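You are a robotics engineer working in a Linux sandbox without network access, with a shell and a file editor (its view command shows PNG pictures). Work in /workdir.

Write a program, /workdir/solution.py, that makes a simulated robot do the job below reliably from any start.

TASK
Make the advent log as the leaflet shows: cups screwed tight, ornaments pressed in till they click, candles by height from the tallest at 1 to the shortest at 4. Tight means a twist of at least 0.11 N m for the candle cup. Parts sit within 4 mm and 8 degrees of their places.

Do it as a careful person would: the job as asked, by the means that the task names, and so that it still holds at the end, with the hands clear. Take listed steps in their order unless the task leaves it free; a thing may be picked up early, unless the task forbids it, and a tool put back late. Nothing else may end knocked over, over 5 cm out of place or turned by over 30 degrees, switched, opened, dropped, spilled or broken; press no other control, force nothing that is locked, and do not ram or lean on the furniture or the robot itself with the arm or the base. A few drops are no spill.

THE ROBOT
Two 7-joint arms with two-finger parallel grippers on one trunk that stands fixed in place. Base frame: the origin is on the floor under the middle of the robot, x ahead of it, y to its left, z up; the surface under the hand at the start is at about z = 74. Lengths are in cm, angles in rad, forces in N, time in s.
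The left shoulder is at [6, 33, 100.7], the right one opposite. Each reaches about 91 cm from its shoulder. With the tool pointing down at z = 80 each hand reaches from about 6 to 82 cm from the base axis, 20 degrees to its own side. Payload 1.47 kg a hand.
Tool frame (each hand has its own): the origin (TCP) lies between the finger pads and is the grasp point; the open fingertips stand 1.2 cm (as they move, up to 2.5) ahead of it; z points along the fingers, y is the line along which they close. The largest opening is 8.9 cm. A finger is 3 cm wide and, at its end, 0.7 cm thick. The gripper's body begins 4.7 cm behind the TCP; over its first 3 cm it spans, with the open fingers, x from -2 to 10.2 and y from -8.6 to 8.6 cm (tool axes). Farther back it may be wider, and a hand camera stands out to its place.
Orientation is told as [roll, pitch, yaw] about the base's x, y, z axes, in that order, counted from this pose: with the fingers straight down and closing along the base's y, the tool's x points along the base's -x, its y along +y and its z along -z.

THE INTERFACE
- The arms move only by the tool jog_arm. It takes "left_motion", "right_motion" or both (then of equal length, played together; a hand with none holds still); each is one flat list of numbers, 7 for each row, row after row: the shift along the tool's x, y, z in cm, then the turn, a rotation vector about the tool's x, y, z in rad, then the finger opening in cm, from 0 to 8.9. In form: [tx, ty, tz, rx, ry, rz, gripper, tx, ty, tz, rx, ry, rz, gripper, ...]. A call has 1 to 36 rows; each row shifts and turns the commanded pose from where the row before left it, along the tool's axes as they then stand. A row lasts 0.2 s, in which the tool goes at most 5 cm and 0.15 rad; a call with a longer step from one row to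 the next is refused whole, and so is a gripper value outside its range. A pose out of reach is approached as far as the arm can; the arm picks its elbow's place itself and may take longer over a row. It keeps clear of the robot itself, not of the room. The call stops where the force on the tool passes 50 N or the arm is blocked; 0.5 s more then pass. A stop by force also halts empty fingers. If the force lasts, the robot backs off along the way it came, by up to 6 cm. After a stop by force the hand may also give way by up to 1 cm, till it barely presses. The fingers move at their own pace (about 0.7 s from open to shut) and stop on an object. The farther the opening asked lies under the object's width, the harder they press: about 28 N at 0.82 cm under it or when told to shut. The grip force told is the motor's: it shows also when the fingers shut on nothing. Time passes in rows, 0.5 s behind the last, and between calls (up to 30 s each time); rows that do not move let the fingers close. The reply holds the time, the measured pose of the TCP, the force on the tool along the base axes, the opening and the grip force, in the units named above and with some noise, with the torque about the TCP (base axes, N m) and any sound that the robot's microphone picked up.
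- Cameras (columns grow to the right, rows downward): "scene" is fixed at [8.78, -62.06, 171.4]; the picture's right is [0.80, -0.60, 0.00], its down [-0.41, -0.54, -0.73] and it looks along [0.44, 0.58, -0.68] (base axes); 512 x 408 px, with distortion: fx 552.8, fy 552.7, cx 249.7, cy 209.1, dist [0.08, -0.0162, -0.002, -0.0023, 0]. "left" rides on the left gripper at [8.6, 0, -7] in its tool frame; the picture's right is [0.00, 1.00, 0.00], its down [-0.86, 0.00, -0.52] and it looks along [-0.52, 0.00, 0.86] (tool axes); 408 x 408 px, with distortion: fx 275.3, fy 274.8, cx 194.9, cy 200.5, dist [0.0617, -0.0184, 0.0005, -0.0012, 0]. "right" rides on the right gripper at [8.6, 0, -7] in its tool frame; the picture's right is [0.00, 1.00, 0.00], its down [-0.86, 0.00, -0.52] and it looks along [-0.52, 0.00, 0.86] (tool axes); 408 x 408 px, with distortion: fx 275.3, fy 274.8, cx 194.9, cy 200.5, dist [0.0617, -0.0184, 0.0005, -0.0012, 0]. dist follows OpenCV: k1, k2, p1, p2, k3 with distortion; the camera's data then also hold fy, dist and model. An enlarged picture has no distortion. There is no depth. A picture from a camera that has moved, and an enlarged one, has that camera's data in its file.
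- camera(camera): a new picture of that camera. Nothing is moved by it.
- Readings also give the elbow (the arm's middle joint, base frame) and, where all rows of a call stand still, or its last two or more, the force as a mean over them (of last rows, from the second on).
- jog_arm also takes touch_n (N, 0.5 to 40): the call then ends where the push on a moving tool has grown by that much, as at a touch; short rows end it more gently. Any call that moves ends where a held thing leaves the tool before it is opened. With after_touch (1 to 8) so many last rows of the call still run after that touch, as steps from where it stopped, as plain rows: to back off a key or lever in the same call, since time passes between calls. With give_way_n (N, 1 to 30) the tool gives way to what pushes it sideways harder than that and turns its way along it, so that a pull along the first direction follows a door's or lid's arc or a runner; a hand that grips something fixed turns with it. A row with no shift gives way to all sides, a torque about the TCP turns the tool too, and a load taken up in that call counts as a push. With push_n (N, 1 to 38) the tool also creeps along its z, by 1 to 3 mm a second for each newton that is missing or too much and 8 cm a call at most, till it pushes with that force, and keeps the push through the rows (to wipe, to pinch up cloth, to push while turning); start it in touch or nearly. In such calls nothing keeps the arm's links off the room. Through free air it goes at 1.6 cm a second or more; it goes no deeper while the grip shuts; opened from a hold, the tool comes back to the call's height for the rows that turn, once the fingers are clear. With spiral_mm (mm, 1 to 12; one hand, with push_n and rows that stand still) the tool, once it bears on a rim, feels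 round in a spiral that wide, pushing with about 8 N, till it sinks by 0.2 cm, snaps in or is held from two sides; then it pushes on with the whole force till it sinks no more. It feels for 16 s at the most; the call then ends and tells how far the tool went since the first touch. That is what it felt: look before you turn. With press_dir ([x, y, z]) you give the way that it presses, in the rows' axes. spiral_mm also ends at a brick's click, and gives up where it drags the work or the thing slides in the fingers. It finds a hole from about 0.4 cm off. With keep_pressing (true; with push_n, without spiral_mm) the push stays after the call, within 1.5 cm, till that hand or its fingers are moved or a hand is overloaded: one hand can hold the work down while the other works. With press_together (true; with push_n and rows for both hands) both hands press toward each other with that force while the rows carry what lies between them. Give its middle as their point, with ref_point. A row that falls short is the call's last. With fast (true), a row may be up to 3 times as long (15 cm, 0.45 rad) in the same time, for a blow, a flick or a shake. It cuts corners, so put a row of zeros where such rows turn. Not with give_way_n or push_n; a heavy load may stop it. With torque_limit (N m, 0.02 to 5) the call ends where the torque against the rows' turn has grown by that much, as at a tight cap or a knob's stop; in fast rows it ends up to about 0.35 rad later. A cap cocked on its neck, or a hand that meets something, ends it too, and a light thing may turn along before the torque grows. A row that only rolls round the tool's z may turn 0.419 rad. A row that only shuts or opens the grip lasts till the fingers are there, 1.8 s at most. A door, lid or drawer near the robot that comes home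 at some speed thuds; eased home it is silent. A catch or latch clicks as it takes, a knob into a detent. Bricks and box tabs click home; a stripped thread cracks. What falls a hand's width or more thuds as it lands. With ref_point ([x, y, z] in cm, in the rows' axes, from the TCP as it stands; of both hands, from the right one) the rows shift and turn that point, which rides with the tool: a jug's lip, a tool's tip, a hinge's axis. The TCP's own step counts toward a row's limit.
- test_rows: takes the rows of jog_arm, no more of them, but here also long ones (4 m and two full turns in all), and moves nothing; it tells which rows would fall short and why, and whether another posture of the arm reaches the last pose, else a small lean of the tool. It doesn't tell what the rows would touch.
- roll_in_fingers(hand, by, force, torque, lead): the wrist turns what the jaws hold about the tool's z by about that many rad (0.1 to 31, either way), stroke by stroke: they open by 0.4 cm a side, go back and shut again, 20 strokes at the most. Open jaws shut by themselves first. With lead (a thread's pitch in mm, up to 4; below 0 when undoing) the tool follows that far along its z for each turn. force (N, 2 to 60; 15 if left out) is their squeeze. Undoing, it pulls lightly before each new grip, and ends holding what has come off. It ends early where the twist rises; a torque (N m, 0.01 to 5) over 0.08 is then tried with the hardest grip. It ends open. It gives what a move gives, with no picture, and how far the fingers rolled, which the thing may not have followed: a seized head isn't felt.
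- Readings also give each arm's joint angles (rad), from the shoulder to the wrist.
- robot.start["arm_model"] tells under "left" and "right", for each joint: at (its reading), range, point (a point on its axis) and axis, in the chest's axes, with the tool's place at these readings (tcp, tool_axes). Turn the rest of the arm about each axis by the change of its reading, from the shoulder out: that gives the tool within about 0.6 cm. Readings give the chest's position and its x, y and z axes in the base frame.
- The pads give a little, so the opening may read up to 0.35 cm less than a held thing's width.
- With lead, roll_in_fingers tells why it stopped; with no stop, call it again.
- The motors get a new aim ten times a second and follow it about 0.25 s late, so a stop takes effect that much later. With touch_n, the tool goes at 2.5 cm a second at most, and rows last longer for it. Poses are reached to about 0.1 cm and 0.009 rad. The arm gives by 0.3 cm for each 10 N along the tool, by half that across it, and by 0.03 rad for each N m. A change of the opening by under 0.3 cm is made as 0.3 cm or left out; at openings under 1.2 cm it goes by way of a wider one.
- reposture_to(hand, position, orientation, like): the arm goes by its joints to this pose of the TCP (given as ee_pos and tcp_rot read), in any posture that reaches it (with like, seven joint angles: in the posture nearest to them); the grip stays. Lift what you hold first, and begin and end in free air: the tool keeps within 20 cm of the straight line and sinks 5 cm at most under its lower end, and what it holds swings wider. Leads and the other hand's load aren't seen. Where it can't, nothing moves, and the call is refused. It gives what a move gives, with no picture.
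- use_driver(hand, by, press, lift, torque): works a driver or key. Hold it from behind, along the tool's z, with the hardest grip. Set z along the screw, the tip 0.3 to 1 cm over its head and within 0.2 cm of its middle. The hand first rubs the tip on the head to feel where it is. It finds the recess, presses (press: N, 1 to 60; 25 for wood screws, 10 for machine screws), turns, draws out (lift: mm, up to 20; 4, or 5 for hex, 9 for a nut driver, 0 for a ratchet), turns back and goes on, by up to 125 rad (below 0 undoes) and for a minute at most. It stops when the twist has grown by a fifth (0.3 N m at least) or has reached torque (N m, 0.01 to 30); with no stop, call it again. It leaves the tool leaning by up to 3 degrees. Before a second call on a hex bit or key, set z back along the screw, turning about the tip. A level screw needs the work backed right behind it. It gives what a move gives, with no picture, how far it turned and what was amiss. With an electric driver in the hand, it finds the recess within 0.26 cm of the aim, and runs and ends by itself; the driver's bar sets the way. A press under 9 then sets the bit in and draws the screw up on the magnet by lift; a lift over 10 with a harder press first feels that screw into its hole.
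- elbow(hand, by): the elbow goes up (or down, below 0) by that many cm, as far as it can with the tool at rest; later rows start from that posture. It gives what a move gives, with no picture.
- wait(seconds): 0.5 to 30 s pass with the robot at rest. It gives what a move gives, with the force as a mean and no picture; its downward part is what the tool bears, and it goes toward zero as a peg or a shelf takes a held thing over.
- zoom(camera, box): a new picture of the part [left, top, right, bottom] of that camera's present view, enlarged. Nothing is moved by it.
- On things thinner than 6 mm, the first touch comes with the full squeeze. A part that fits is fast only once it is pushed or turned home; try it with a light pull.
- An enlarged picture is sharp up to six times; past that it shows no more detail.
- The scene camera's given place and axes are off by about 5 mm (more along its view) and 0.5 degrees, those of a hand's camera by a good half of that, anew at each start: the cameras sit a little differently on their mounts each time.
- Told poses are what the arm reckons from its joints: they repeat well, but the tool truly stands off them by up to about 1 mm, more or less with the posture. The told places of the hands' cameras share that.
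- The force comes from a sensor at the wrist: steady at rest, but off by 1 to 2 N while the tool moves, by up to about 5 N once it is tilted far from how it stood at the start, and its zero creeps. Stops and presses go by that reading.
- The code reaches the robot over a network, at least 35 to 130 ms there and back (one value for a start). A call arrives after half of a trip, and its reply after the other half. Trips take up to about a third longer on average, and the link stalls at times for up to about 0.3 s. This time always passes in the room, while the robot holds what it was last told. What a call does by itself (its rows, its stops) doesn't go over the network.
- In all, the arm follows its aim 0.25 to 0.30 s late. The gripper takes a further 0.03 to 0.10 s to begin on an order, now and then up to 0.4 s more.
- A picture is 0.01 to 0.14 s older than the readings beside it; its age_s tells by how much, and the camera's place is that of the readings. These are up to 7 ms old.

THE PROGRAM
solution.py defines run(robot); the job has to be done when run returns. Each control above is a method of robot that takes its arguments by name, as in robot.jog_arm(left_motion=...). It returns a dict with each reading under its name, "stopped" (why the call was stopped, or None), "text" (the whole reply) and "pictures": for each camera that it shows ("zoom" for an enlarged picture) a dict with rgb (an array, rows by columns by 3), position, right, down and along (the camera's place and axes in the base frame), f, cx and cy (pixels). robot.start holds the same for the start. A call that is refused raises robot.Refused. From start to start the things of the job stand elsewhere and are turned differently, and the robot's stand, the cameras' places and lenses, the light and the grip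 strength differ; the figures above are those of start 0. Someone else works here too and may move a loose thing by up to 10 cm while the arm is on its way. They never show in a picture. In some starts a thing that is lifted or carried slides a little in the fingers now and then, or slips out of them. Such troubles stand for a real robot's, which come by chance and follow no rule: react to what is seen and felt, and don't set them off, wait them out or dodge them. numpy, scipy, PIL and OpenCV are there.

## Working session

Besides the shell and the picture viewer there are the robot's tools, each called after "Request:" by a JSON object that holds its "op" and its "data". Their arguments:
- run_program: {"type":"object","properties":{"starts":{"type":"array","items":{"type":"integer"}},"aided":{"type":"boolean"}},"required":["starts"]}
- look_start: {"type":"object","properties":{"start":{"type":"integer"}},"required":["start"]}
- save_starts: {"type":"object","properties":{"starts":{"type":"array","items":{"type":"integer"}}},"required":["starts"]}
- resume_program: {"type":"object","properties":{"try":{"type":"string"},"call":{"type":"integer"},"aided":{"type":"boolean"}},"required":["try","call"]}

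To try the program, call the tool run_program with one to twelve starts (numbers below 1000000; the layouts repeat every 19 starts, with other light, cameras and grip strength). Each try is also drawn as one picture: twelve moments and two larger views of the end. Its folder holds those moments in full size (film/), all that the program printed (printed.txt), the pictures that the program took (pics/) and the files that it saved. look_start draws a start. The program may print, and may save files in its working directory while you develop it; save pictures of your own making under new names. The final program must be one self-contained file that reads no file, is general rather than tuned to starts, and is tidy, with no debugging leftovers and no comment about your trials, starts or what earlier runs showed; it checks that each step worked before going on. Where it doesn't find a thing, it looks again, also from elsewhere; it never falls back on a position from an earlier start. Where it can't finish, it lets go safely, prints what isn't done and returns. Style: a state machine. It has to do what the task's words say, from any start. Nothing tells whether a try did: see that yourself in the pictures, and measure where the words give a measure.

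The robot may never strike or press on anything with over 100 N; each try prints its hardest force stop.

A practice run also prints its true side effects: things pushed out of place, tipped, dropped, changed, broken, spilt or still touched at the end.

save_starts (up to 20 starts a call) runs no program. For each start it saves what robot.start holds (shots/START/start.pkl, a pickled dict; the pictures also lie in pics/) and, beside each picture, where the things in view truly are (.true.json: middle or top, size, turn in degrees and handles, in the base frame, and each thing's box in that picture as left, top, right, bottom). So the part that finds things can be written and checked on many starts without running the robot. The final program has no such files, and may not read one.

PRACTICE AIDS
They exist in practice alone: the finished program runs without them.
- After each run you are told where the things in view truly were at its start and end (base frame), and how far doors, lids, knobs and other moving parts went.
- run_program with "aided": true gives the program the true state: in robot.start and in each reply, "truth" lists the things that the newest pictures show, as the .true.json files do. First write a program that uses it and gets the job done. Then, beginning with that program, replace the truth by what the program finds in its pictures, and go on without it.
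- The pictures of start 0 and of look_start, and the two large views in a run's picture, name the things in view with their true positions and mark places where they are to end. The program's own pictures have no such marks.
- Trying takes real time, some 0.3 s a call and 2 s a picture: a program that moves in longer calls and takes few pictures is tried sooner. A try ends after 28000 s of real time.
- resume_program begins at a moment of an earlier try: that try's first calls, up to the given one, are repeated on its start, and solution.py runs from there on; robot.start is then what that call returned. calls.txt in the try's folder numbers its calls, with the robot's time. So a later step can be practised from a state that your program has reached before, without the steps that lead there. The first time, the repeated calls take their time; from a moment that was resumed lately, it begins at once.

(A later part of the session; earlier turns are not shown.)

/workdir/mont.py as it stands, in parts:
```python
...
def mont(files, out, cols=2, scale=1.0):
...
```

```bash
cd /workdir; ls; cat devlib.py; cat kin.py
```

```text
devlib.py
exp.py
kin.py
mont.py
pics
runs
shots
solution.py
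src
start0
t1.py
t2.py
v
import numpy as np, time, pickle, math
from scipy.spatial.transform import Rotation as Rot
R0=np.diag([-1.,1,-1])
def rot_of(rpy): return Rot.from_euler('xyz',rpy).as_matrix()@R0
def rpy_of(R): return Rot.from_matrix(R@R0).as_euler('xyz')
class Dev:
    def __init__(s,robot):
        s.r=robot; s.last=dict(robot.start); s.grip={'left':8.9,'right':8.9}; s.pics=[]
    def upd(s,r):
        s.last.update(r); return r
    def pose(s,h): return np.array(s.last[h+'_ee_pos']),rot_of(s.last[h+'_tcp_rot'])
    def rows(s,h,way,grip=None,step=4.0,turn=0.13):
        p,R=s.pose(h); out=[]
        g=s.grip[h] if grip is None else grip
        for q,Q in way:
            q=np.array(q,float); Q=R if Q is None else Q
            rv=Rot.from_matrix(R.T@Q).as_rotvec()
            n=max(1,math.ceil(max(np.linalg.norm(q-p)/step,np.linalg.norm(rv)/turn)))
            d=(q-p)/n; dR=Rot.from_rotvec(rv/n).as_matrix()
            for i in range(n):
                out.append([*(R.T@d),*(rv/n),g]); R=R@dR
            p=q
        s.grip[h]=g
        return out
    def go(s,h,way,grip=None,step=4.0,turn=0.13,**kw):
        rows=s.rows(h,way,grip,step,turn)
        for i in range(0,len(rows),36):
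            r=s.upd(s.r.jog_arm(**{h+'_motion':[float(x) for row in rows[i:i+36] for x in row]},**kw))
            if r['stopped']: print('STOP',r['stopped']); break
        return r
    def hold(s,h,n=1,grip=None,**kw):
        if grip is not None: s.grip[h]=grip
        return s.upd(s.r.jog_arm(**{h+'_motion':[0,0,0,0,0,0,s.grip[h]]*n},**kw))
    def cam(s,h):
        p,R=s.pose(h)
        a=np.array([-0.5186,0,0.855]); 
        return p+R@np.array([8.6,0,-7]),R@np.array([[0,1,0],np.cross(a,[0,1,0]),a]).T
    def zoom(s,h,pt,size):
        c,C=s.cam(h); v=C.T@(np.array(pt)-c); P=s.r.start['pictures'][h]
        u=P['f']*v[:2]/v[2]+[P['cx'],P['cy']]; w=max(34,P['f']*size/v[2]/2)
        u=np.clip(u,w,408-w)
        r=s.r.zoom(camera=h,box=[int(u[0]-w),int(u[1]-w),int(u[0]+w),int(u[1]+w)])
        return r
    def show(s,h,tag=''):
        L=s.last; print(tag,'t',L['time'],L[h+'_ee_pos'],L[h+'_tcp_rot'],'F',L[h+'_wrist_force'],'T',L[h+'_ft_torque'],'w',L[h+'_width'],L[h+'_grasp_force'],'stop',L['stopped'])
def look_pose(pt,dist,yaw,elev):
    """tool pose whose camera sees pt in its middle from dist, elev degrees above horizon"""
    pitch=-np.radians(58.76-elev)
    R=rot_of([0,pitch,np.radians(yaw)])
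    a=R@np.array([-0.5186,0,0.855])
    return np.array(pt)-a*dist-R@np.array([8.6,0,-7]),R
def keep(d,h,r,tag):
    P=dict(list(r['pictures'].values())[0]); P['hand']=h; P['tag']=tag
    for k in ('left','right'):
        P[k+'_pos']=d.last[k+'_ee_pos']; P[k+'_rot']=d.last[k+'_tcp_rot']; P[k+'_w']=d.last[k+'_width']; P[k+'_q']=d.last[k+'_joint angles']
    P['truth']=r.get('truth'); d.pics.append(P); pickle.dump(d.pics,open('views.pkl','wb'))
def via(d,h,p,yaw,pitch=0,z=None):
    p0,R=d.pose(h); y0=getattr(d,'yaw'+h,0); n=int(abs(yaw-y0)//60)+1
    way=[(p0+(np.array(p)-p0)*(i+1)/n,rot_of([0,np.radians(pitch),np.radians(y0+(yaw-y0)*(i+1)/n)])) for i in range(n)]
    setattr(d,'yaw'+h,yaw); return d.go(h,way)
def extra(r):
    return [l for l in r['text'].split('\n') if not l.startswith(('left_','right_','chest','time','right joints','left joints'))]
def exact(d,h,p,R=None,grip=None,step=4):
    R=d.pose(h)[1] if R is None else R
    d.go(h,[(p,R)],grip,step=step); d.hold(h,1)
    if np.linalg.norm(d.pose(h)[0]-p)>0.03: d.go(h,[(p,R)])
def tru(r,name): print('   truth',[(t['centre'],t['yaw'],t['tilt']) for t in r.get('truth') or [] if name in t['name']])
import numpy as np
from scipy.spatial.transform import Rotation as Rot
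class Kin:
    def __init__(s,start,h):
        m=start['arm_model'][h]; A=np.array(start['chest axes']).T; o=np.array(start['chest position'])
        s.at=np.array(m['at']); s.pts=np.array(m['point'])@A.T+o; s.ax=np.array(m['axis'])@A.T
        s.ax/=np.linalg.norm(s.ax,axis=1)[:,None]
        s.tcp=A@m['tcp']+o; s.R=A@np.array(m['tool_axes']).T; s.lim=np.array(m['range']); s.side=1 if h=='left' else -1
    def fk(s,q):
        q=np.atleast_2d(q); n=len(q); R=np.tile(np.eye(3),(n,1,1)); t=np.zeros((n,3)); P=[];A=[]
        for i in range(7):
            P.append(R@s.pts[i]+t); A.append(R@s.ax[i])
            R=R@Rot.from_rotvec(np.outer(q[:,i]-s.at[i],s.ax[i])).as_matrix(); t=P[-1]-R@s.pts[i]
        return R@s.tcp+t,R@s.R,np.stack(P,1),np.stack(A,1)
    def jac(s,q):
        p,R,P,A=s.fk(q); return p,R,np.concatenate([np.cross(A,p[:,None]-P),A],2).transpose(0,2,1)
    def ik(s,p,R,q0=None):
        if q0 is None:
            d=np.arctan2(p[1]-33*s.side,p[0]-6); q0=np.array([-s.side*d,0.5,0,1.5,0,1.2,0.]); 
            q0[6]=0
        q=np.array(q0,float)[None]; W=np.array([1,1,1,20,20,20.])
        for it in range(60):
            a,B,J=s.jac(q); e=np.r_[p-a[0],Rot.from_matrix(R@B[0].T).as_rotvec()]*W; J=J[0]*W[:,None]; J[:,2]=0
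            dq=J.T@np.linalg.solve(J@J.T+np.eye(6)*1,e); q[0]+=dq*min(1,0.5/max(1e-9,abs(dq).max()))
            q[0,6]=(q[0,6]+np.pi)%(2*np.pi)-np.pi
        return q[0],np.linalg.norm(e)
```

```bash
cd /workdir; cat exp.py; cat t2.py; cat mont.py; ls runs; ls runs/009_start190
```

```text
def run(robot):
    d=Dev(robot); out=[]
    K={h:Kin(robot.start,h) for h in ('left','right')}
    def repo(h,pt,dist,yaw,el):
        while True:
            p,R=look_pose(pt,dist,yaw,el); q,e=K[h].ik(p,R)
            if e<0.01 and q[3]>0.7: break
            pt=np.array(pt)+[-1,0.5*K[h].side,0]
        try: d.upd(robot.reposture_to(hand=h,position=[float(x) for x in p],orientation=[float(x) for x in rpy_of(R)],like=[float(x) for x in q]))
        except robot.Refused as e: print(h,yaw,e)
        if d.last['stopped']: print(d.last['stopped'])
    def grab(h,r,tag):
        P=dict(list(r['pictures'].values())[0]); P['hand']=h; P['tag']=tag
        P['pos']=d.last[h+'_ee_pos']; P['rot']=d.last[h+'_tcp_rot']; P['w']=d.last[h+'_width']; P['q']=d.last[h+'_joint angles']
        P['truth']=r.get('truth'); out.append(P); return P
    L=[None]
    def wide(h,k,own,tiles=True):
        P=grab(h,robot.zoom(camera=h,box=[0,0,408,408]),('wide',k))
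        if tiles:
            for b in ([0,0,204,204],[204,0,408,204],[0,204,204,408],[204,204,408,408]): grab(h,robot.zoom(camera=h,box=b),('tile',k))
        for t in P['truth']:
            if 'log slice' in t['name']: L[0]=np.array(t['centre'][:2]+[78.5])
            if t['name'].split()[-1] in ('candle','cup','cone','toadstool','pick') and ((t['centre'][1]>0)==(h=='left'))==own:
                grab(h,d.zoom(h,t['centre'],max(t['size'])*1.15+3),('part',k,t['name'],t['centre']))
    for h,s in (('right',1),('left',-1)): repo(h,[62,-25*s,74],42,30*s,62)
    for h in K: wide(h,0,True)
    for h,s in (('right',1),('left',-1)):
        repo(h,L[0],25,55*s,45); grab(h,d.zoom(h,L[0],23),('log',0))
        repo(h,L[0],29,125*s,59); grab(h,d.zoom(h,L[0],23),('log',1)); wide(h,2,False,False)
        repo(h,[63,-24*s,74],40,115*s,70); wide(h,1,True)
        if h=='right': grab(h,d.zoom(h,[86,L[0][1]-12,80],20),('leaflet',))
    pickle.dump(out,open('views.pkl','wb'))
from devlib import *
import cv2
from mont import mont
from scipy.optimize import least_squares
V=[v for v in pickle.load(open('runs/004_start0/views.pkl','rb')) if v['tag']=='log']
def camof(v,x=np.zeros(6)):
    C=np.array([v['right'],v['down'],v['along']]).T
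    u,_,w=np.linalg.svd(C);C=u@w
    return v['position']+C@x[:3],C@Rot.from_rotvec(x[3:]).as_matrix()
def proj(v,P,x=np.zeros(6)):
    c,C=camof(v,x);X=(P-c)@C;return X[...,:2]/X[...,2:]*v['f']+[v['cx'],v['cy']]
a=np.radians(2+np.arange(4)*90)
P0=np.array([[66.1,6.5,78.5]]+[[66.1+8*np.cos(t),6.5+8*np.sin(t),78.5] for t in a]+[[66.1+6.8*np.cos(t+np.pi/4),6.5+6.8*np.sin(t+np.pi/4),78.5] for t in a])
obs=[];ims=[]
for i,v in enumerate(V):
    im=v['rgb'].astype(np.float32); g=im[...,0]; bg=cv2.medianBlur(v['rgb'][...,0].copy(),61).astype(np.float32)
    m=(g<0.6*np.maximum(bg,np.percentile(g,70))).astype(np.uint8)
    cs,_=cv2.findContours(m,cv2.RETR_LIST,cv2.CHAIN_APPROX_NONE); out=v['rgb'][...,::-1].copy()
    U=proj(v,P0)
    for k,u in enumerate(U):
        best=None
        for c in cs:
            if len(c)<12: continue
            e=cv2.fitEllipse(cv2.convexHull(c)) if len(cv2.convexHull(c))>4 else None
            if e is None: continue
            sz=max(e[1])*np.linalg.norm(P0[k]-v['position'])/v['f']
            if np.hypot(*(e[0]-u))<22 and (0.35<sz<0.9 if k<5 else 1.4<sz<2.2): best=e,sz,c
        if best:
            e,sz,c=best; mm=np.zeros_like(m); cv2.fillConvexPoly(mm,cv2.convexHull(c),1); M=cv2.moments(mm)
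            cen=np.array([M['m10']/M['m00'],M['m01']/M['m00']])
            obs.append((i,k,cen,sz)); cv2.ellipse(out,e,(0,255,0),1)
    ims.append(out)
mont(ims[:8],'v/a.png',4)
def res(x,off=0):
    P=x[12:].reshape(-1,3); r=[]
    for i,k,c,_ in obs:
        v=V[i]; h=0 if v['hand']=='right' else 6
        r.append((proj(v,P[k],x[h:h+6])-c-off)/v['f']*25*(1 if k<5 else .3))
    return np.r_[np.ravel(r)/0.02,x[:3]/.3,x[6:9]/.3,x[3:6]/.005,x[9:12]/.005]
s=least_squares(res,np.r_[np.zeros(12),P0.ravel()],loss='soft_l1')
np.set_printoptions(precision=3,suppress=True,linewidth=150)
print(s.x[:12].reshape(2,6)); P=s.x[12:].reshape(-1,3);print(P); d=P-P[0]; print(np.hypot(d[:,0],d[:,1]),np.degrees(np.arctan2(d[:,1],d[:,0])))
r=res(s.x)[:-12].reshape(-1,2)*0.02; print(r.std(), len(obs)); print(np.sqrt(np.diag(np.linalg.inv(s.jac.T@s.jac)))[:15])
print([ (k,round(np.median([o[3] for o in obs if o[1]==k]),2)) for k in range(9)])
import sys, cv2, numpy as np
def mont(files, out, cols=2, scale=1.0):
    ims=[cv2.imread(f) if isinstance(f,str) else f for f in files]
    if scale!=1: ims=[cv2.resize(i,None,fx=scale,fy=scale,interpolation=cv2.INTER_CUBIC if scale>1 else cv2.INTER_AREA) for i in ims]
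    h=max(i.shape[0] for i in ims); w=max(i.shape[1] for i in ims)
    rows=(len(ims)+cols-1)//cols
    M=np.zeros((rows*h,cols*w,3),np.uint8)
    for k,i in enumerate(ims):
        M[k//cols*h:k//cols*h+i.shape[0],k%cols*w:k%cols*w+i.shape[1]]=i
    cv2.imwrite(out,M)
if __name__=='__main__':
    mont(sys.argv[4:],sys.argv[1],int(sys.argv[2]),float(sys.argv[3]))
002_start0
003_start0
004_start0
005_start0
008_start114
008_start133
008_start152
008_start19
008_start38
008_start57
008_start76
008_start95
009_start190
009_start191
009_start192
009_start193
009_start194
009_start195
009_start196
009_start197
009_start198
009_start199
010_start200
010_start201
010_start202
010_start203
010_start204
010_start205
010_start206
010_start207
010_start208
calls.txt
film
film.png
pics
printed.txt
solution.py
views.pkl
```

```bash
cd /workdir; cat > ds.py <<'E'
import pickle,glob,numpy as np,cv2
from mont import mont
DIRS=sorted(glob.glob('runs/009_start*'))+sorted(glob.glob('runs/010_start*'))
def load(i): return pickle.load(open(DIRS[i]+'/views.pkl','rb'))
E
python3 -c "
from ds import *
V=load(1)
for v in V[:40]: print(v['hand'],v['tag'],v['rgb'].shape,round(v['f']))
print(V[0].keys())
for t in V[0]['truth']: print(t)
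mont([v['rgb'][...,::-1] for v in V if v['tag'][0]=='wide'],'v/a.png',3,1)
"
```

```text
left ('wide', 0) (408, 408, 3) 282
left ('tile', 0) (408, 408, 3) 564
left ('tile', 0) (408, 408, 3) 564
left ('tile', 0) (408, 408, 3) 565
left ('tile', 0) (408, 408, 3) 565
left ('part', 0, 'tallest candle', [69.2, 16.6, 80.6]) (408, 408, 3) 966
left ('part', 0, 'tall candle', [67.5, 10.8, 79.4]) (408, 408, 3) 1208
left ('part', 0, 'short candle', [70.9, 22.3, 78.1]) (408, 408, 3) 1502
left ('part', 0, 'shortest candle', [63.0, 18.4, 76.9]) (408, 408, 3) 1657
left ('part', 0, 'candle cup', [61.8, 23.5, 77.0]) (408, 408, 3) 1653
left ('part', 0, 'candle cup', [47.9, 13.6, 75.4]) (408, 408, 3) 1667
right ('wide', 0) (408, 408, 3) 282
right ('tile', 0) (408, 408, 3) 564
right ('tile', 0) (408, 408, 3) 564
right ('tile', 0) (408, 408, 3) 565
right ('tile', 0) (408, 408, 3) 565
right ('part', 0, 'candle cup', [71.2, -24.2, 75.4]) (408, 408, 3) 1657
right ('part', 0, 'candle cup', [68.6, -37.5, 77.0]) (408, 408, 3) 1659
right ('part', 0, 'frosted cone', [52.5, -20.2, 75.5]) (408, 408, 3) 1655
right ('part', 0, 'frosted cone', [59.0, -38.1, 77.2]) (408, 408, 3) 1547
right ('part', 0, 'wooden toadstool', [57.5, -26.2, 76.8]) (408, 408, 3) 1653
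right ('part', 0, 'wooden toadstool', [52.6, -38.9, 76.8]) (408, 408, 3) 1575
right ('part', 0, 'star pick', [64.7, -31.4, 79.9]) (408, 408, 3) 962
right ('log', 0) (408, 408, 3) 448
right ('log', 1) (408, 408, 3) 519
right ('wide', 2) (408, 408, 3) 282
right ('part', 2, 'tallest candle', [69.2, 16.6, 80.6]) (408, 408, 3) 825
right ('part', 2, 'tall candle', [67.5, 10.8, 79.4]) (408, 408, 3) 958
right ('part', 2, 'short candle', [70.9, 22.3, 78.1]) (408, 408, 3) 1380
right ('part', 2, 'shortest candle', [63.0, 18.4, 76.9]) (408, 408, 3) 1679
right ('part', 2, 'candle cup', [61.8, 23.5, 77.0]) (408, 408, 3) 1689
right ('part', 2, 'candle cup', [47.9, 13.6, 75.4]) (408, 408, 3) 1665
right ('wide', 1) (408, 408, 3) 282
right ('tile', 1) (408, 408, 3) 564
right ('tile', 1) (408, 408, 3) 564
right ('tile', 1) (408, 408, 3) 565
right ('tile', 1) (408, 408, 3) 565
right ('part', 1, 'candle cup', [71.2, -24.2, 75.4]) (408, 408, 3) 1653
right ('part', 1, 'candle cup', [68.6, -37.5, 77.0]) (408, 408, 3) 1661
right ('part', 1, 'frosted cone', [52.5, -20.2, 75.5]) (408, 408, 3) 1659
dict_keys(['position', 'right', 'down', 'along', 'f', 'cx', 'cy', 'age_s', 'rgb', 'hand', 'tag', 'pos', 'rot', 'w', 'q', 'truth'])
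{'name': 'log slice', 'centre': [59.8, -7.0, 76.6], 'size': [21.6, 21.6, 5.3], 'yaw': -90.0, 'tilt': 0, 'foot_top_z': [74.0, 79.3]}
{'name': 'tallest candle', 'centre': [69.2, 16.6, 80.6], 'size': [2.0, 2.0, 12.5], 'yaw': 74.0, 'tilt': 0, 'foot_top_z': [74.4, 86.9]}
{'name': 'tall candle', 'centre': [67.5, 10.8, 79.4], 'size': [2.0, 2.0, 10.0], 'yaw': 74.0, 'tilt': 0, 'foot_top_z': [74.4, 84.4]}
{'name': 'short candle', 'centre': [70.9, 22.3, 78.1], 'size': [2.0, 2.0, 7.5], 'yaw': 74.0, 'tilt': 0, 'foot_top_z': [74.4, 81.9]}
{'name': 'shortest candle', 'centre': [63.0, 18.4, 76.9], 'size': [2.0, 2.0, 5.0], 'yaw': 74.0, 'tilt': 0, 'foot_top_z': [74.4, 79.4]}
{'name': 'candle cup', 'centre': [61.8, 23.5, 77.0], 'size': [3.0, 3.0, 2.8], 'yaw': -88.0, 'tilt': 0, 'foot_top_z': [75.6, 78.4]}
{'name': 'candle cup', 'centre': [47.9, 13.6, 75.4], 'size': [3.0, 3.0, 2.8], 'yaw': -107.0, 'tilt': 89, 'foot_top_z': [73.3, 77.5]}
{'name': 'candle cup', 'centre': [71.2, -24.2, 75.4], 'size': [3.0, 3.0, 2.8], 'yaw': -100.0, 'tilt': 86, 'foot_top_z': [73.4, 77.4]}
{'name': 'candle cup', 'centre': [68.6, -37.5, 77.0], 'size': [3.0, 3.0, 2.8], 'yaw': 124.0, 'tilt': 0, 'foot_top_z': [75.6, 78.4]}
{'name': 'frosted cone', 'centre': [52.5, -20.2, 75.5], 'size': [2.9, 2.9, 5.5], 'yaw': -41.0, 'tilt': 106, 'foot_top_z': [73.3, 77.6]}
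{'name': 'frosted cone', 'centre': [59.0, -38.1, 77.2], 'size': [2.9, 2.9, 5.5], 'yaw': -83.0, 'tilt': 0, 'foot_top_z': [74.5, 80.0]}
{'name': 'wooden toadstool', 'centre': [57.5, -26.2, 76.8], 'size': [3.3, 3.3, 4.7], 'yaw': -83.0, 'tilt': 0, 'foot_top_z': [74.5, 79.2]}
{'name': 'wooden toadstool', 'centre': [52.6, -38.9, 76.8], 'size': [3.3, 3.3, 4.7], 'yaw': -83.0, 'tilt': 0, 'foot_top_z': [74.5, 79.2]}
{'name': 'star pick', 'centre': [64.7, -31.4, 79.9], 'size': [4.9, 1.6, 10.9], 'yaw': -83.0, 'tilt': 0, 'foot_top_z': [74.5, 85.4]}
{'name': 'pick board', 'centre': [58.3, -32.2, 74.8], 'size': [18.0, 20.0, 1.6], 'yaw': -83.0, 'tilt': 0, 'foot_top_z': [74.0, 75.6]}
{'name': 'candle board', 'centre': [63.0, 18.4, 74.8], 'size': [18.0, 20.0, 1.6], 'yaw': -106.0, 'tilt': 0, 'foot_top_z': [74.0, 75.6]}
```

View /workdir/v/a.png

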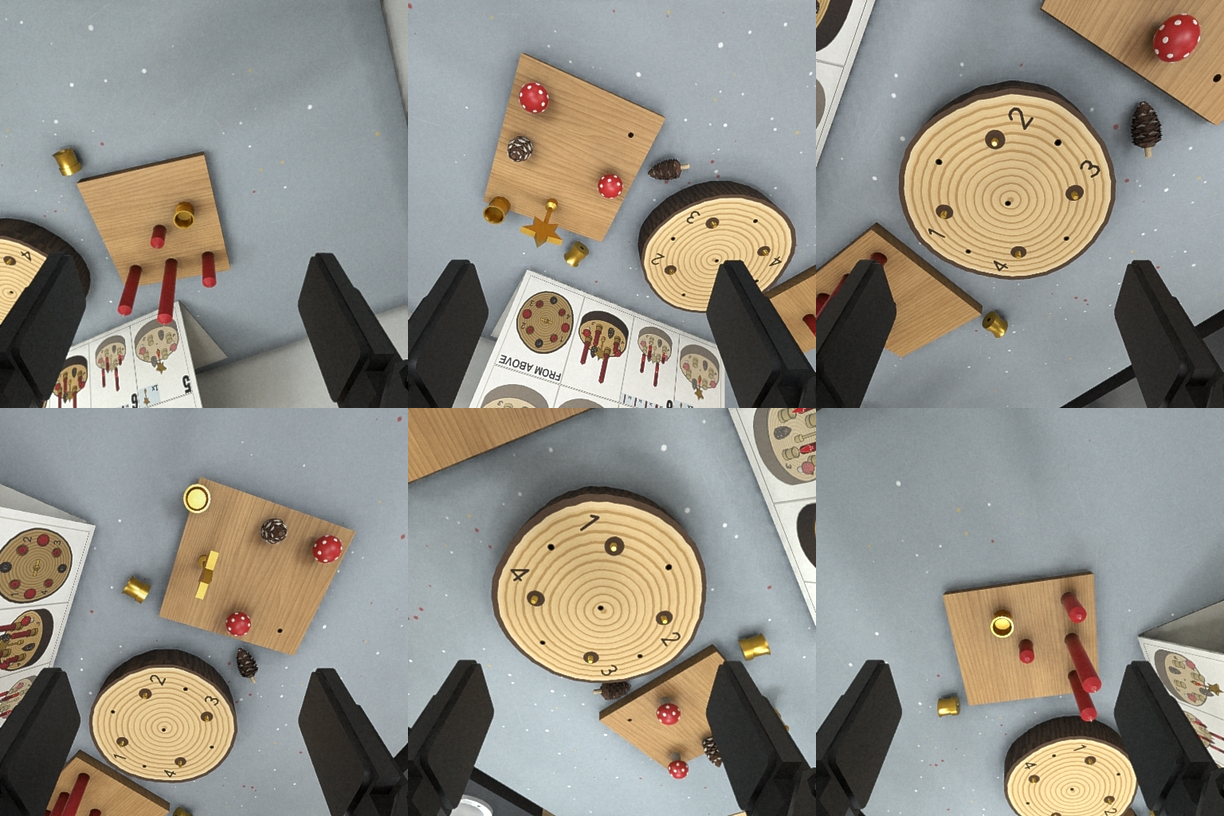

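```bash
cd /workdir; python3 -c "
from ds import *
import random
random.seed(0)
S={}
for i in range(19):
    for v in load(i):
        if v['tag'][0]=='part': S.setdefault(v['tag'][2].split()[-1],[]).append(cv2.resize(v['rgb'][...,::-1],(150,150),interpolation=cv2.INTER_AREA))
print({k:len(v) for k,v in S.items()})
mont(random.sample(S['cup'],40)+random.sample(S['pick'],30),'v/a.png',10,1)
mont(random.sample(S['cone'],30)+random.sample(S['toadstool'],30)+random.sample(S['candle'],10),'v/b.png',10,1)
"
```

```text
{'candle': 228, 'cup': 228, 'cone': 114, 'toadstool': 114, 'pick': 57}
```

View /workdir/v/a.png

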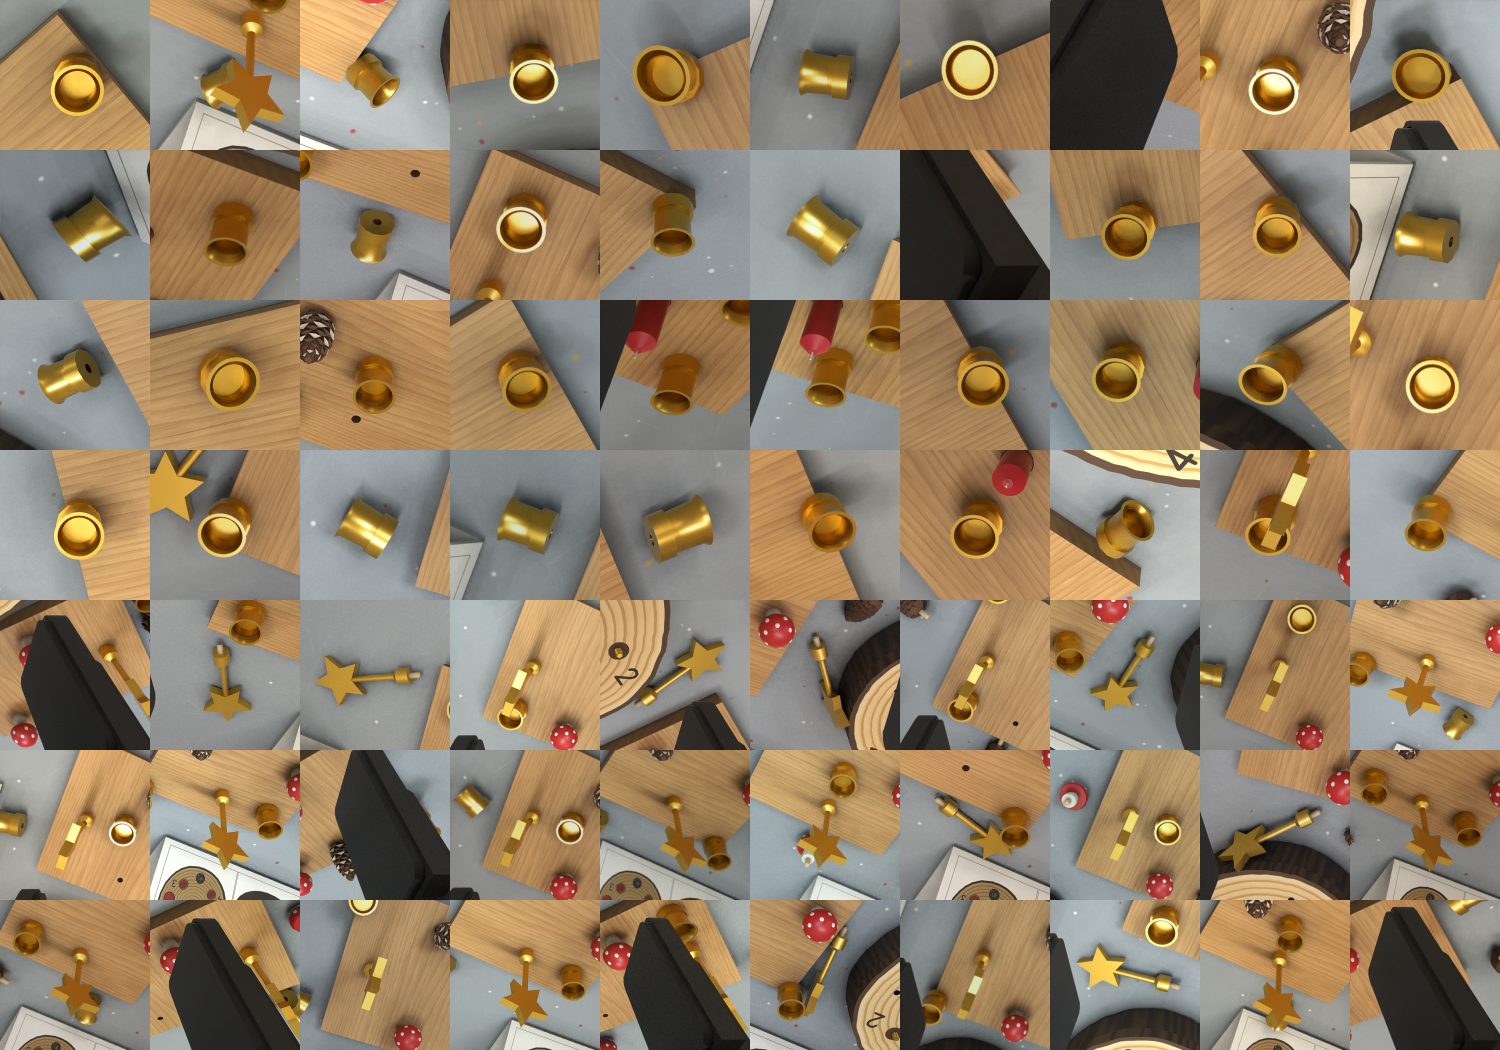

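View /workdir/v/b.png

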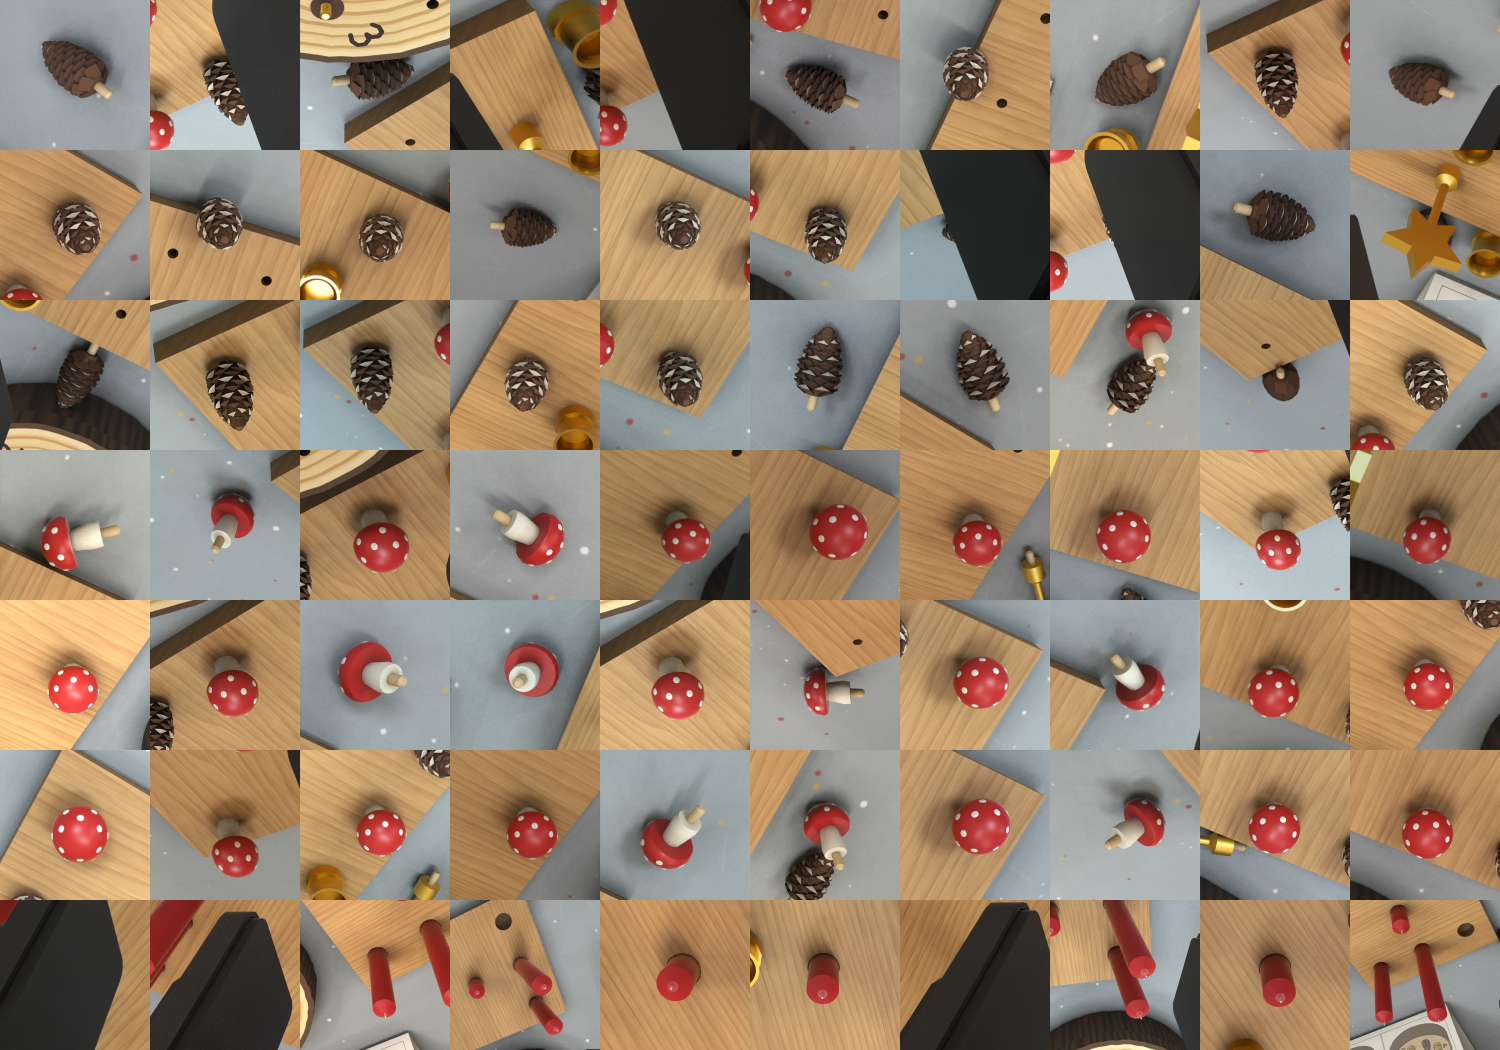

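```bash
cd /workdir; python3 -c "
from ds import *
for i in range(19):
    T={}
    for v in load(i):
        for t in v['truth']: T[(t['name'],round(t['centre'][0]),round(t['centre'][1]))]=t
    L=[t for t in T.values() if 'log' in t['name']][0]
    print(i,'log',L['centre'][:2],L['yaw'],'|',' '.join('%s(%.0f,%.0f,%.1f)t%d'%(t['name'].split()[-1][:4],*t['centre'],t['tilt']) for t in T.values() if t['tilt']>3 and 'leaf' not in t['name']),len(T))
"
```

```text
0 log [66.1, 6.5] -88.0 |  17
1 log [59.8, -7.0] -90.0 | cup(48,14,75.4)t89 cup(71,-24,75.4)t86 cone(52,-20,75.5)t106 17
2 log [62.4, 9.0] -92.0 | cup(75,-24,75.4)t86 toad(46,-23,75.8)t100 17
3 log [59.0, -5.8] -91.0 | cup(57,30,75.4)t86 cup(68,-44,75.4)t86 cone(52,-43,75.4)t105 toad(44,-25,76.3)t157 17
4 log [62.3, 3.2] -12.0 | cup(80,-29,75.4)t86 cone(46,-20,75.5)t106 toad(56,-35,76.1)t127 17
5 log [60.1, -0.8] -95.0 | cup(74,-21,75.4)t86 cone(75,-34,75.5)t106 cone(47,-21,75.4)t88 17
6 log [64.0, -7.1] 6.0 | cone(78,-30,75.5)t106 cone(83,-43,75.5)t106 17
7 log [52.7, 8.2] 76.0 | cup(57,45,75.4)t86 cone(78,-22,75.4)t105 16
8 log [59.4, 2.6] -94.0 | cup(79,-20,75.4)t86 toad(51,-18,76.1)t127 17
9 log [65.3, 5.0] -88.0 | cup(53,26,75.4)t86 cone(67,-8,75.6)t75 cone(82,-23,75.5)t106 toad(54,-12,75.7)t99 17
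10 log [63.5, 4.7] -179.0 | cup(78,-22,75.4)t86 cone(59,-10,75.5)t106 pick(68,-7,75.7)t78 17
11 log [59.4, 5.1] -90.0 | cup(74,-28,75.4)t86 pick(67,-9,74.7)t93 17
12 log [63.0, -1.6] -88.0 | cone(65,-38,75.4)t105 pick(66,-16,75.7)t78 17
13 log [64.8, 3.8] -92.0 | cup(63,40,75.4)t86 cup(54,19,75.9)t39 toad(50,-24,75.8)t99 pick(83,-26,74.7)t93 17
14 log [61.6, 8.5] -89.0 | cup(46,27,75.4)t86 cup(75,-21,75.4)t89 cone(49,-8,75.4)t88 toad(50,-26,75.7)t99 17
15 log [61.2, -1.2] -98.0 | cup(74,-32,75.4)t86 cone(62,-37,75.4)t105 pick(73,-21,74.7)t93 17
16 log [59.8, -7.0] -90.0 | cup(54,11,75.4)t86 cup(69,-20,75.9)t43 cone(48,-30,75.5)t106 pick(51,-20,74.7)t93 17
17 log [68.7, 3.2] -88.0 | cup(80,-16,75.4)t89 cone(51,-13,75.4)t88 toad(52,-18,76.3)t157 toad(61,-32,75.7)t99 17
18 log [57.0, 0.3] -89.0 | cup(69,-39,75.4)t86 cone(72,-10,75.4)t105 toad(74,-25,76.3)t180 17
```

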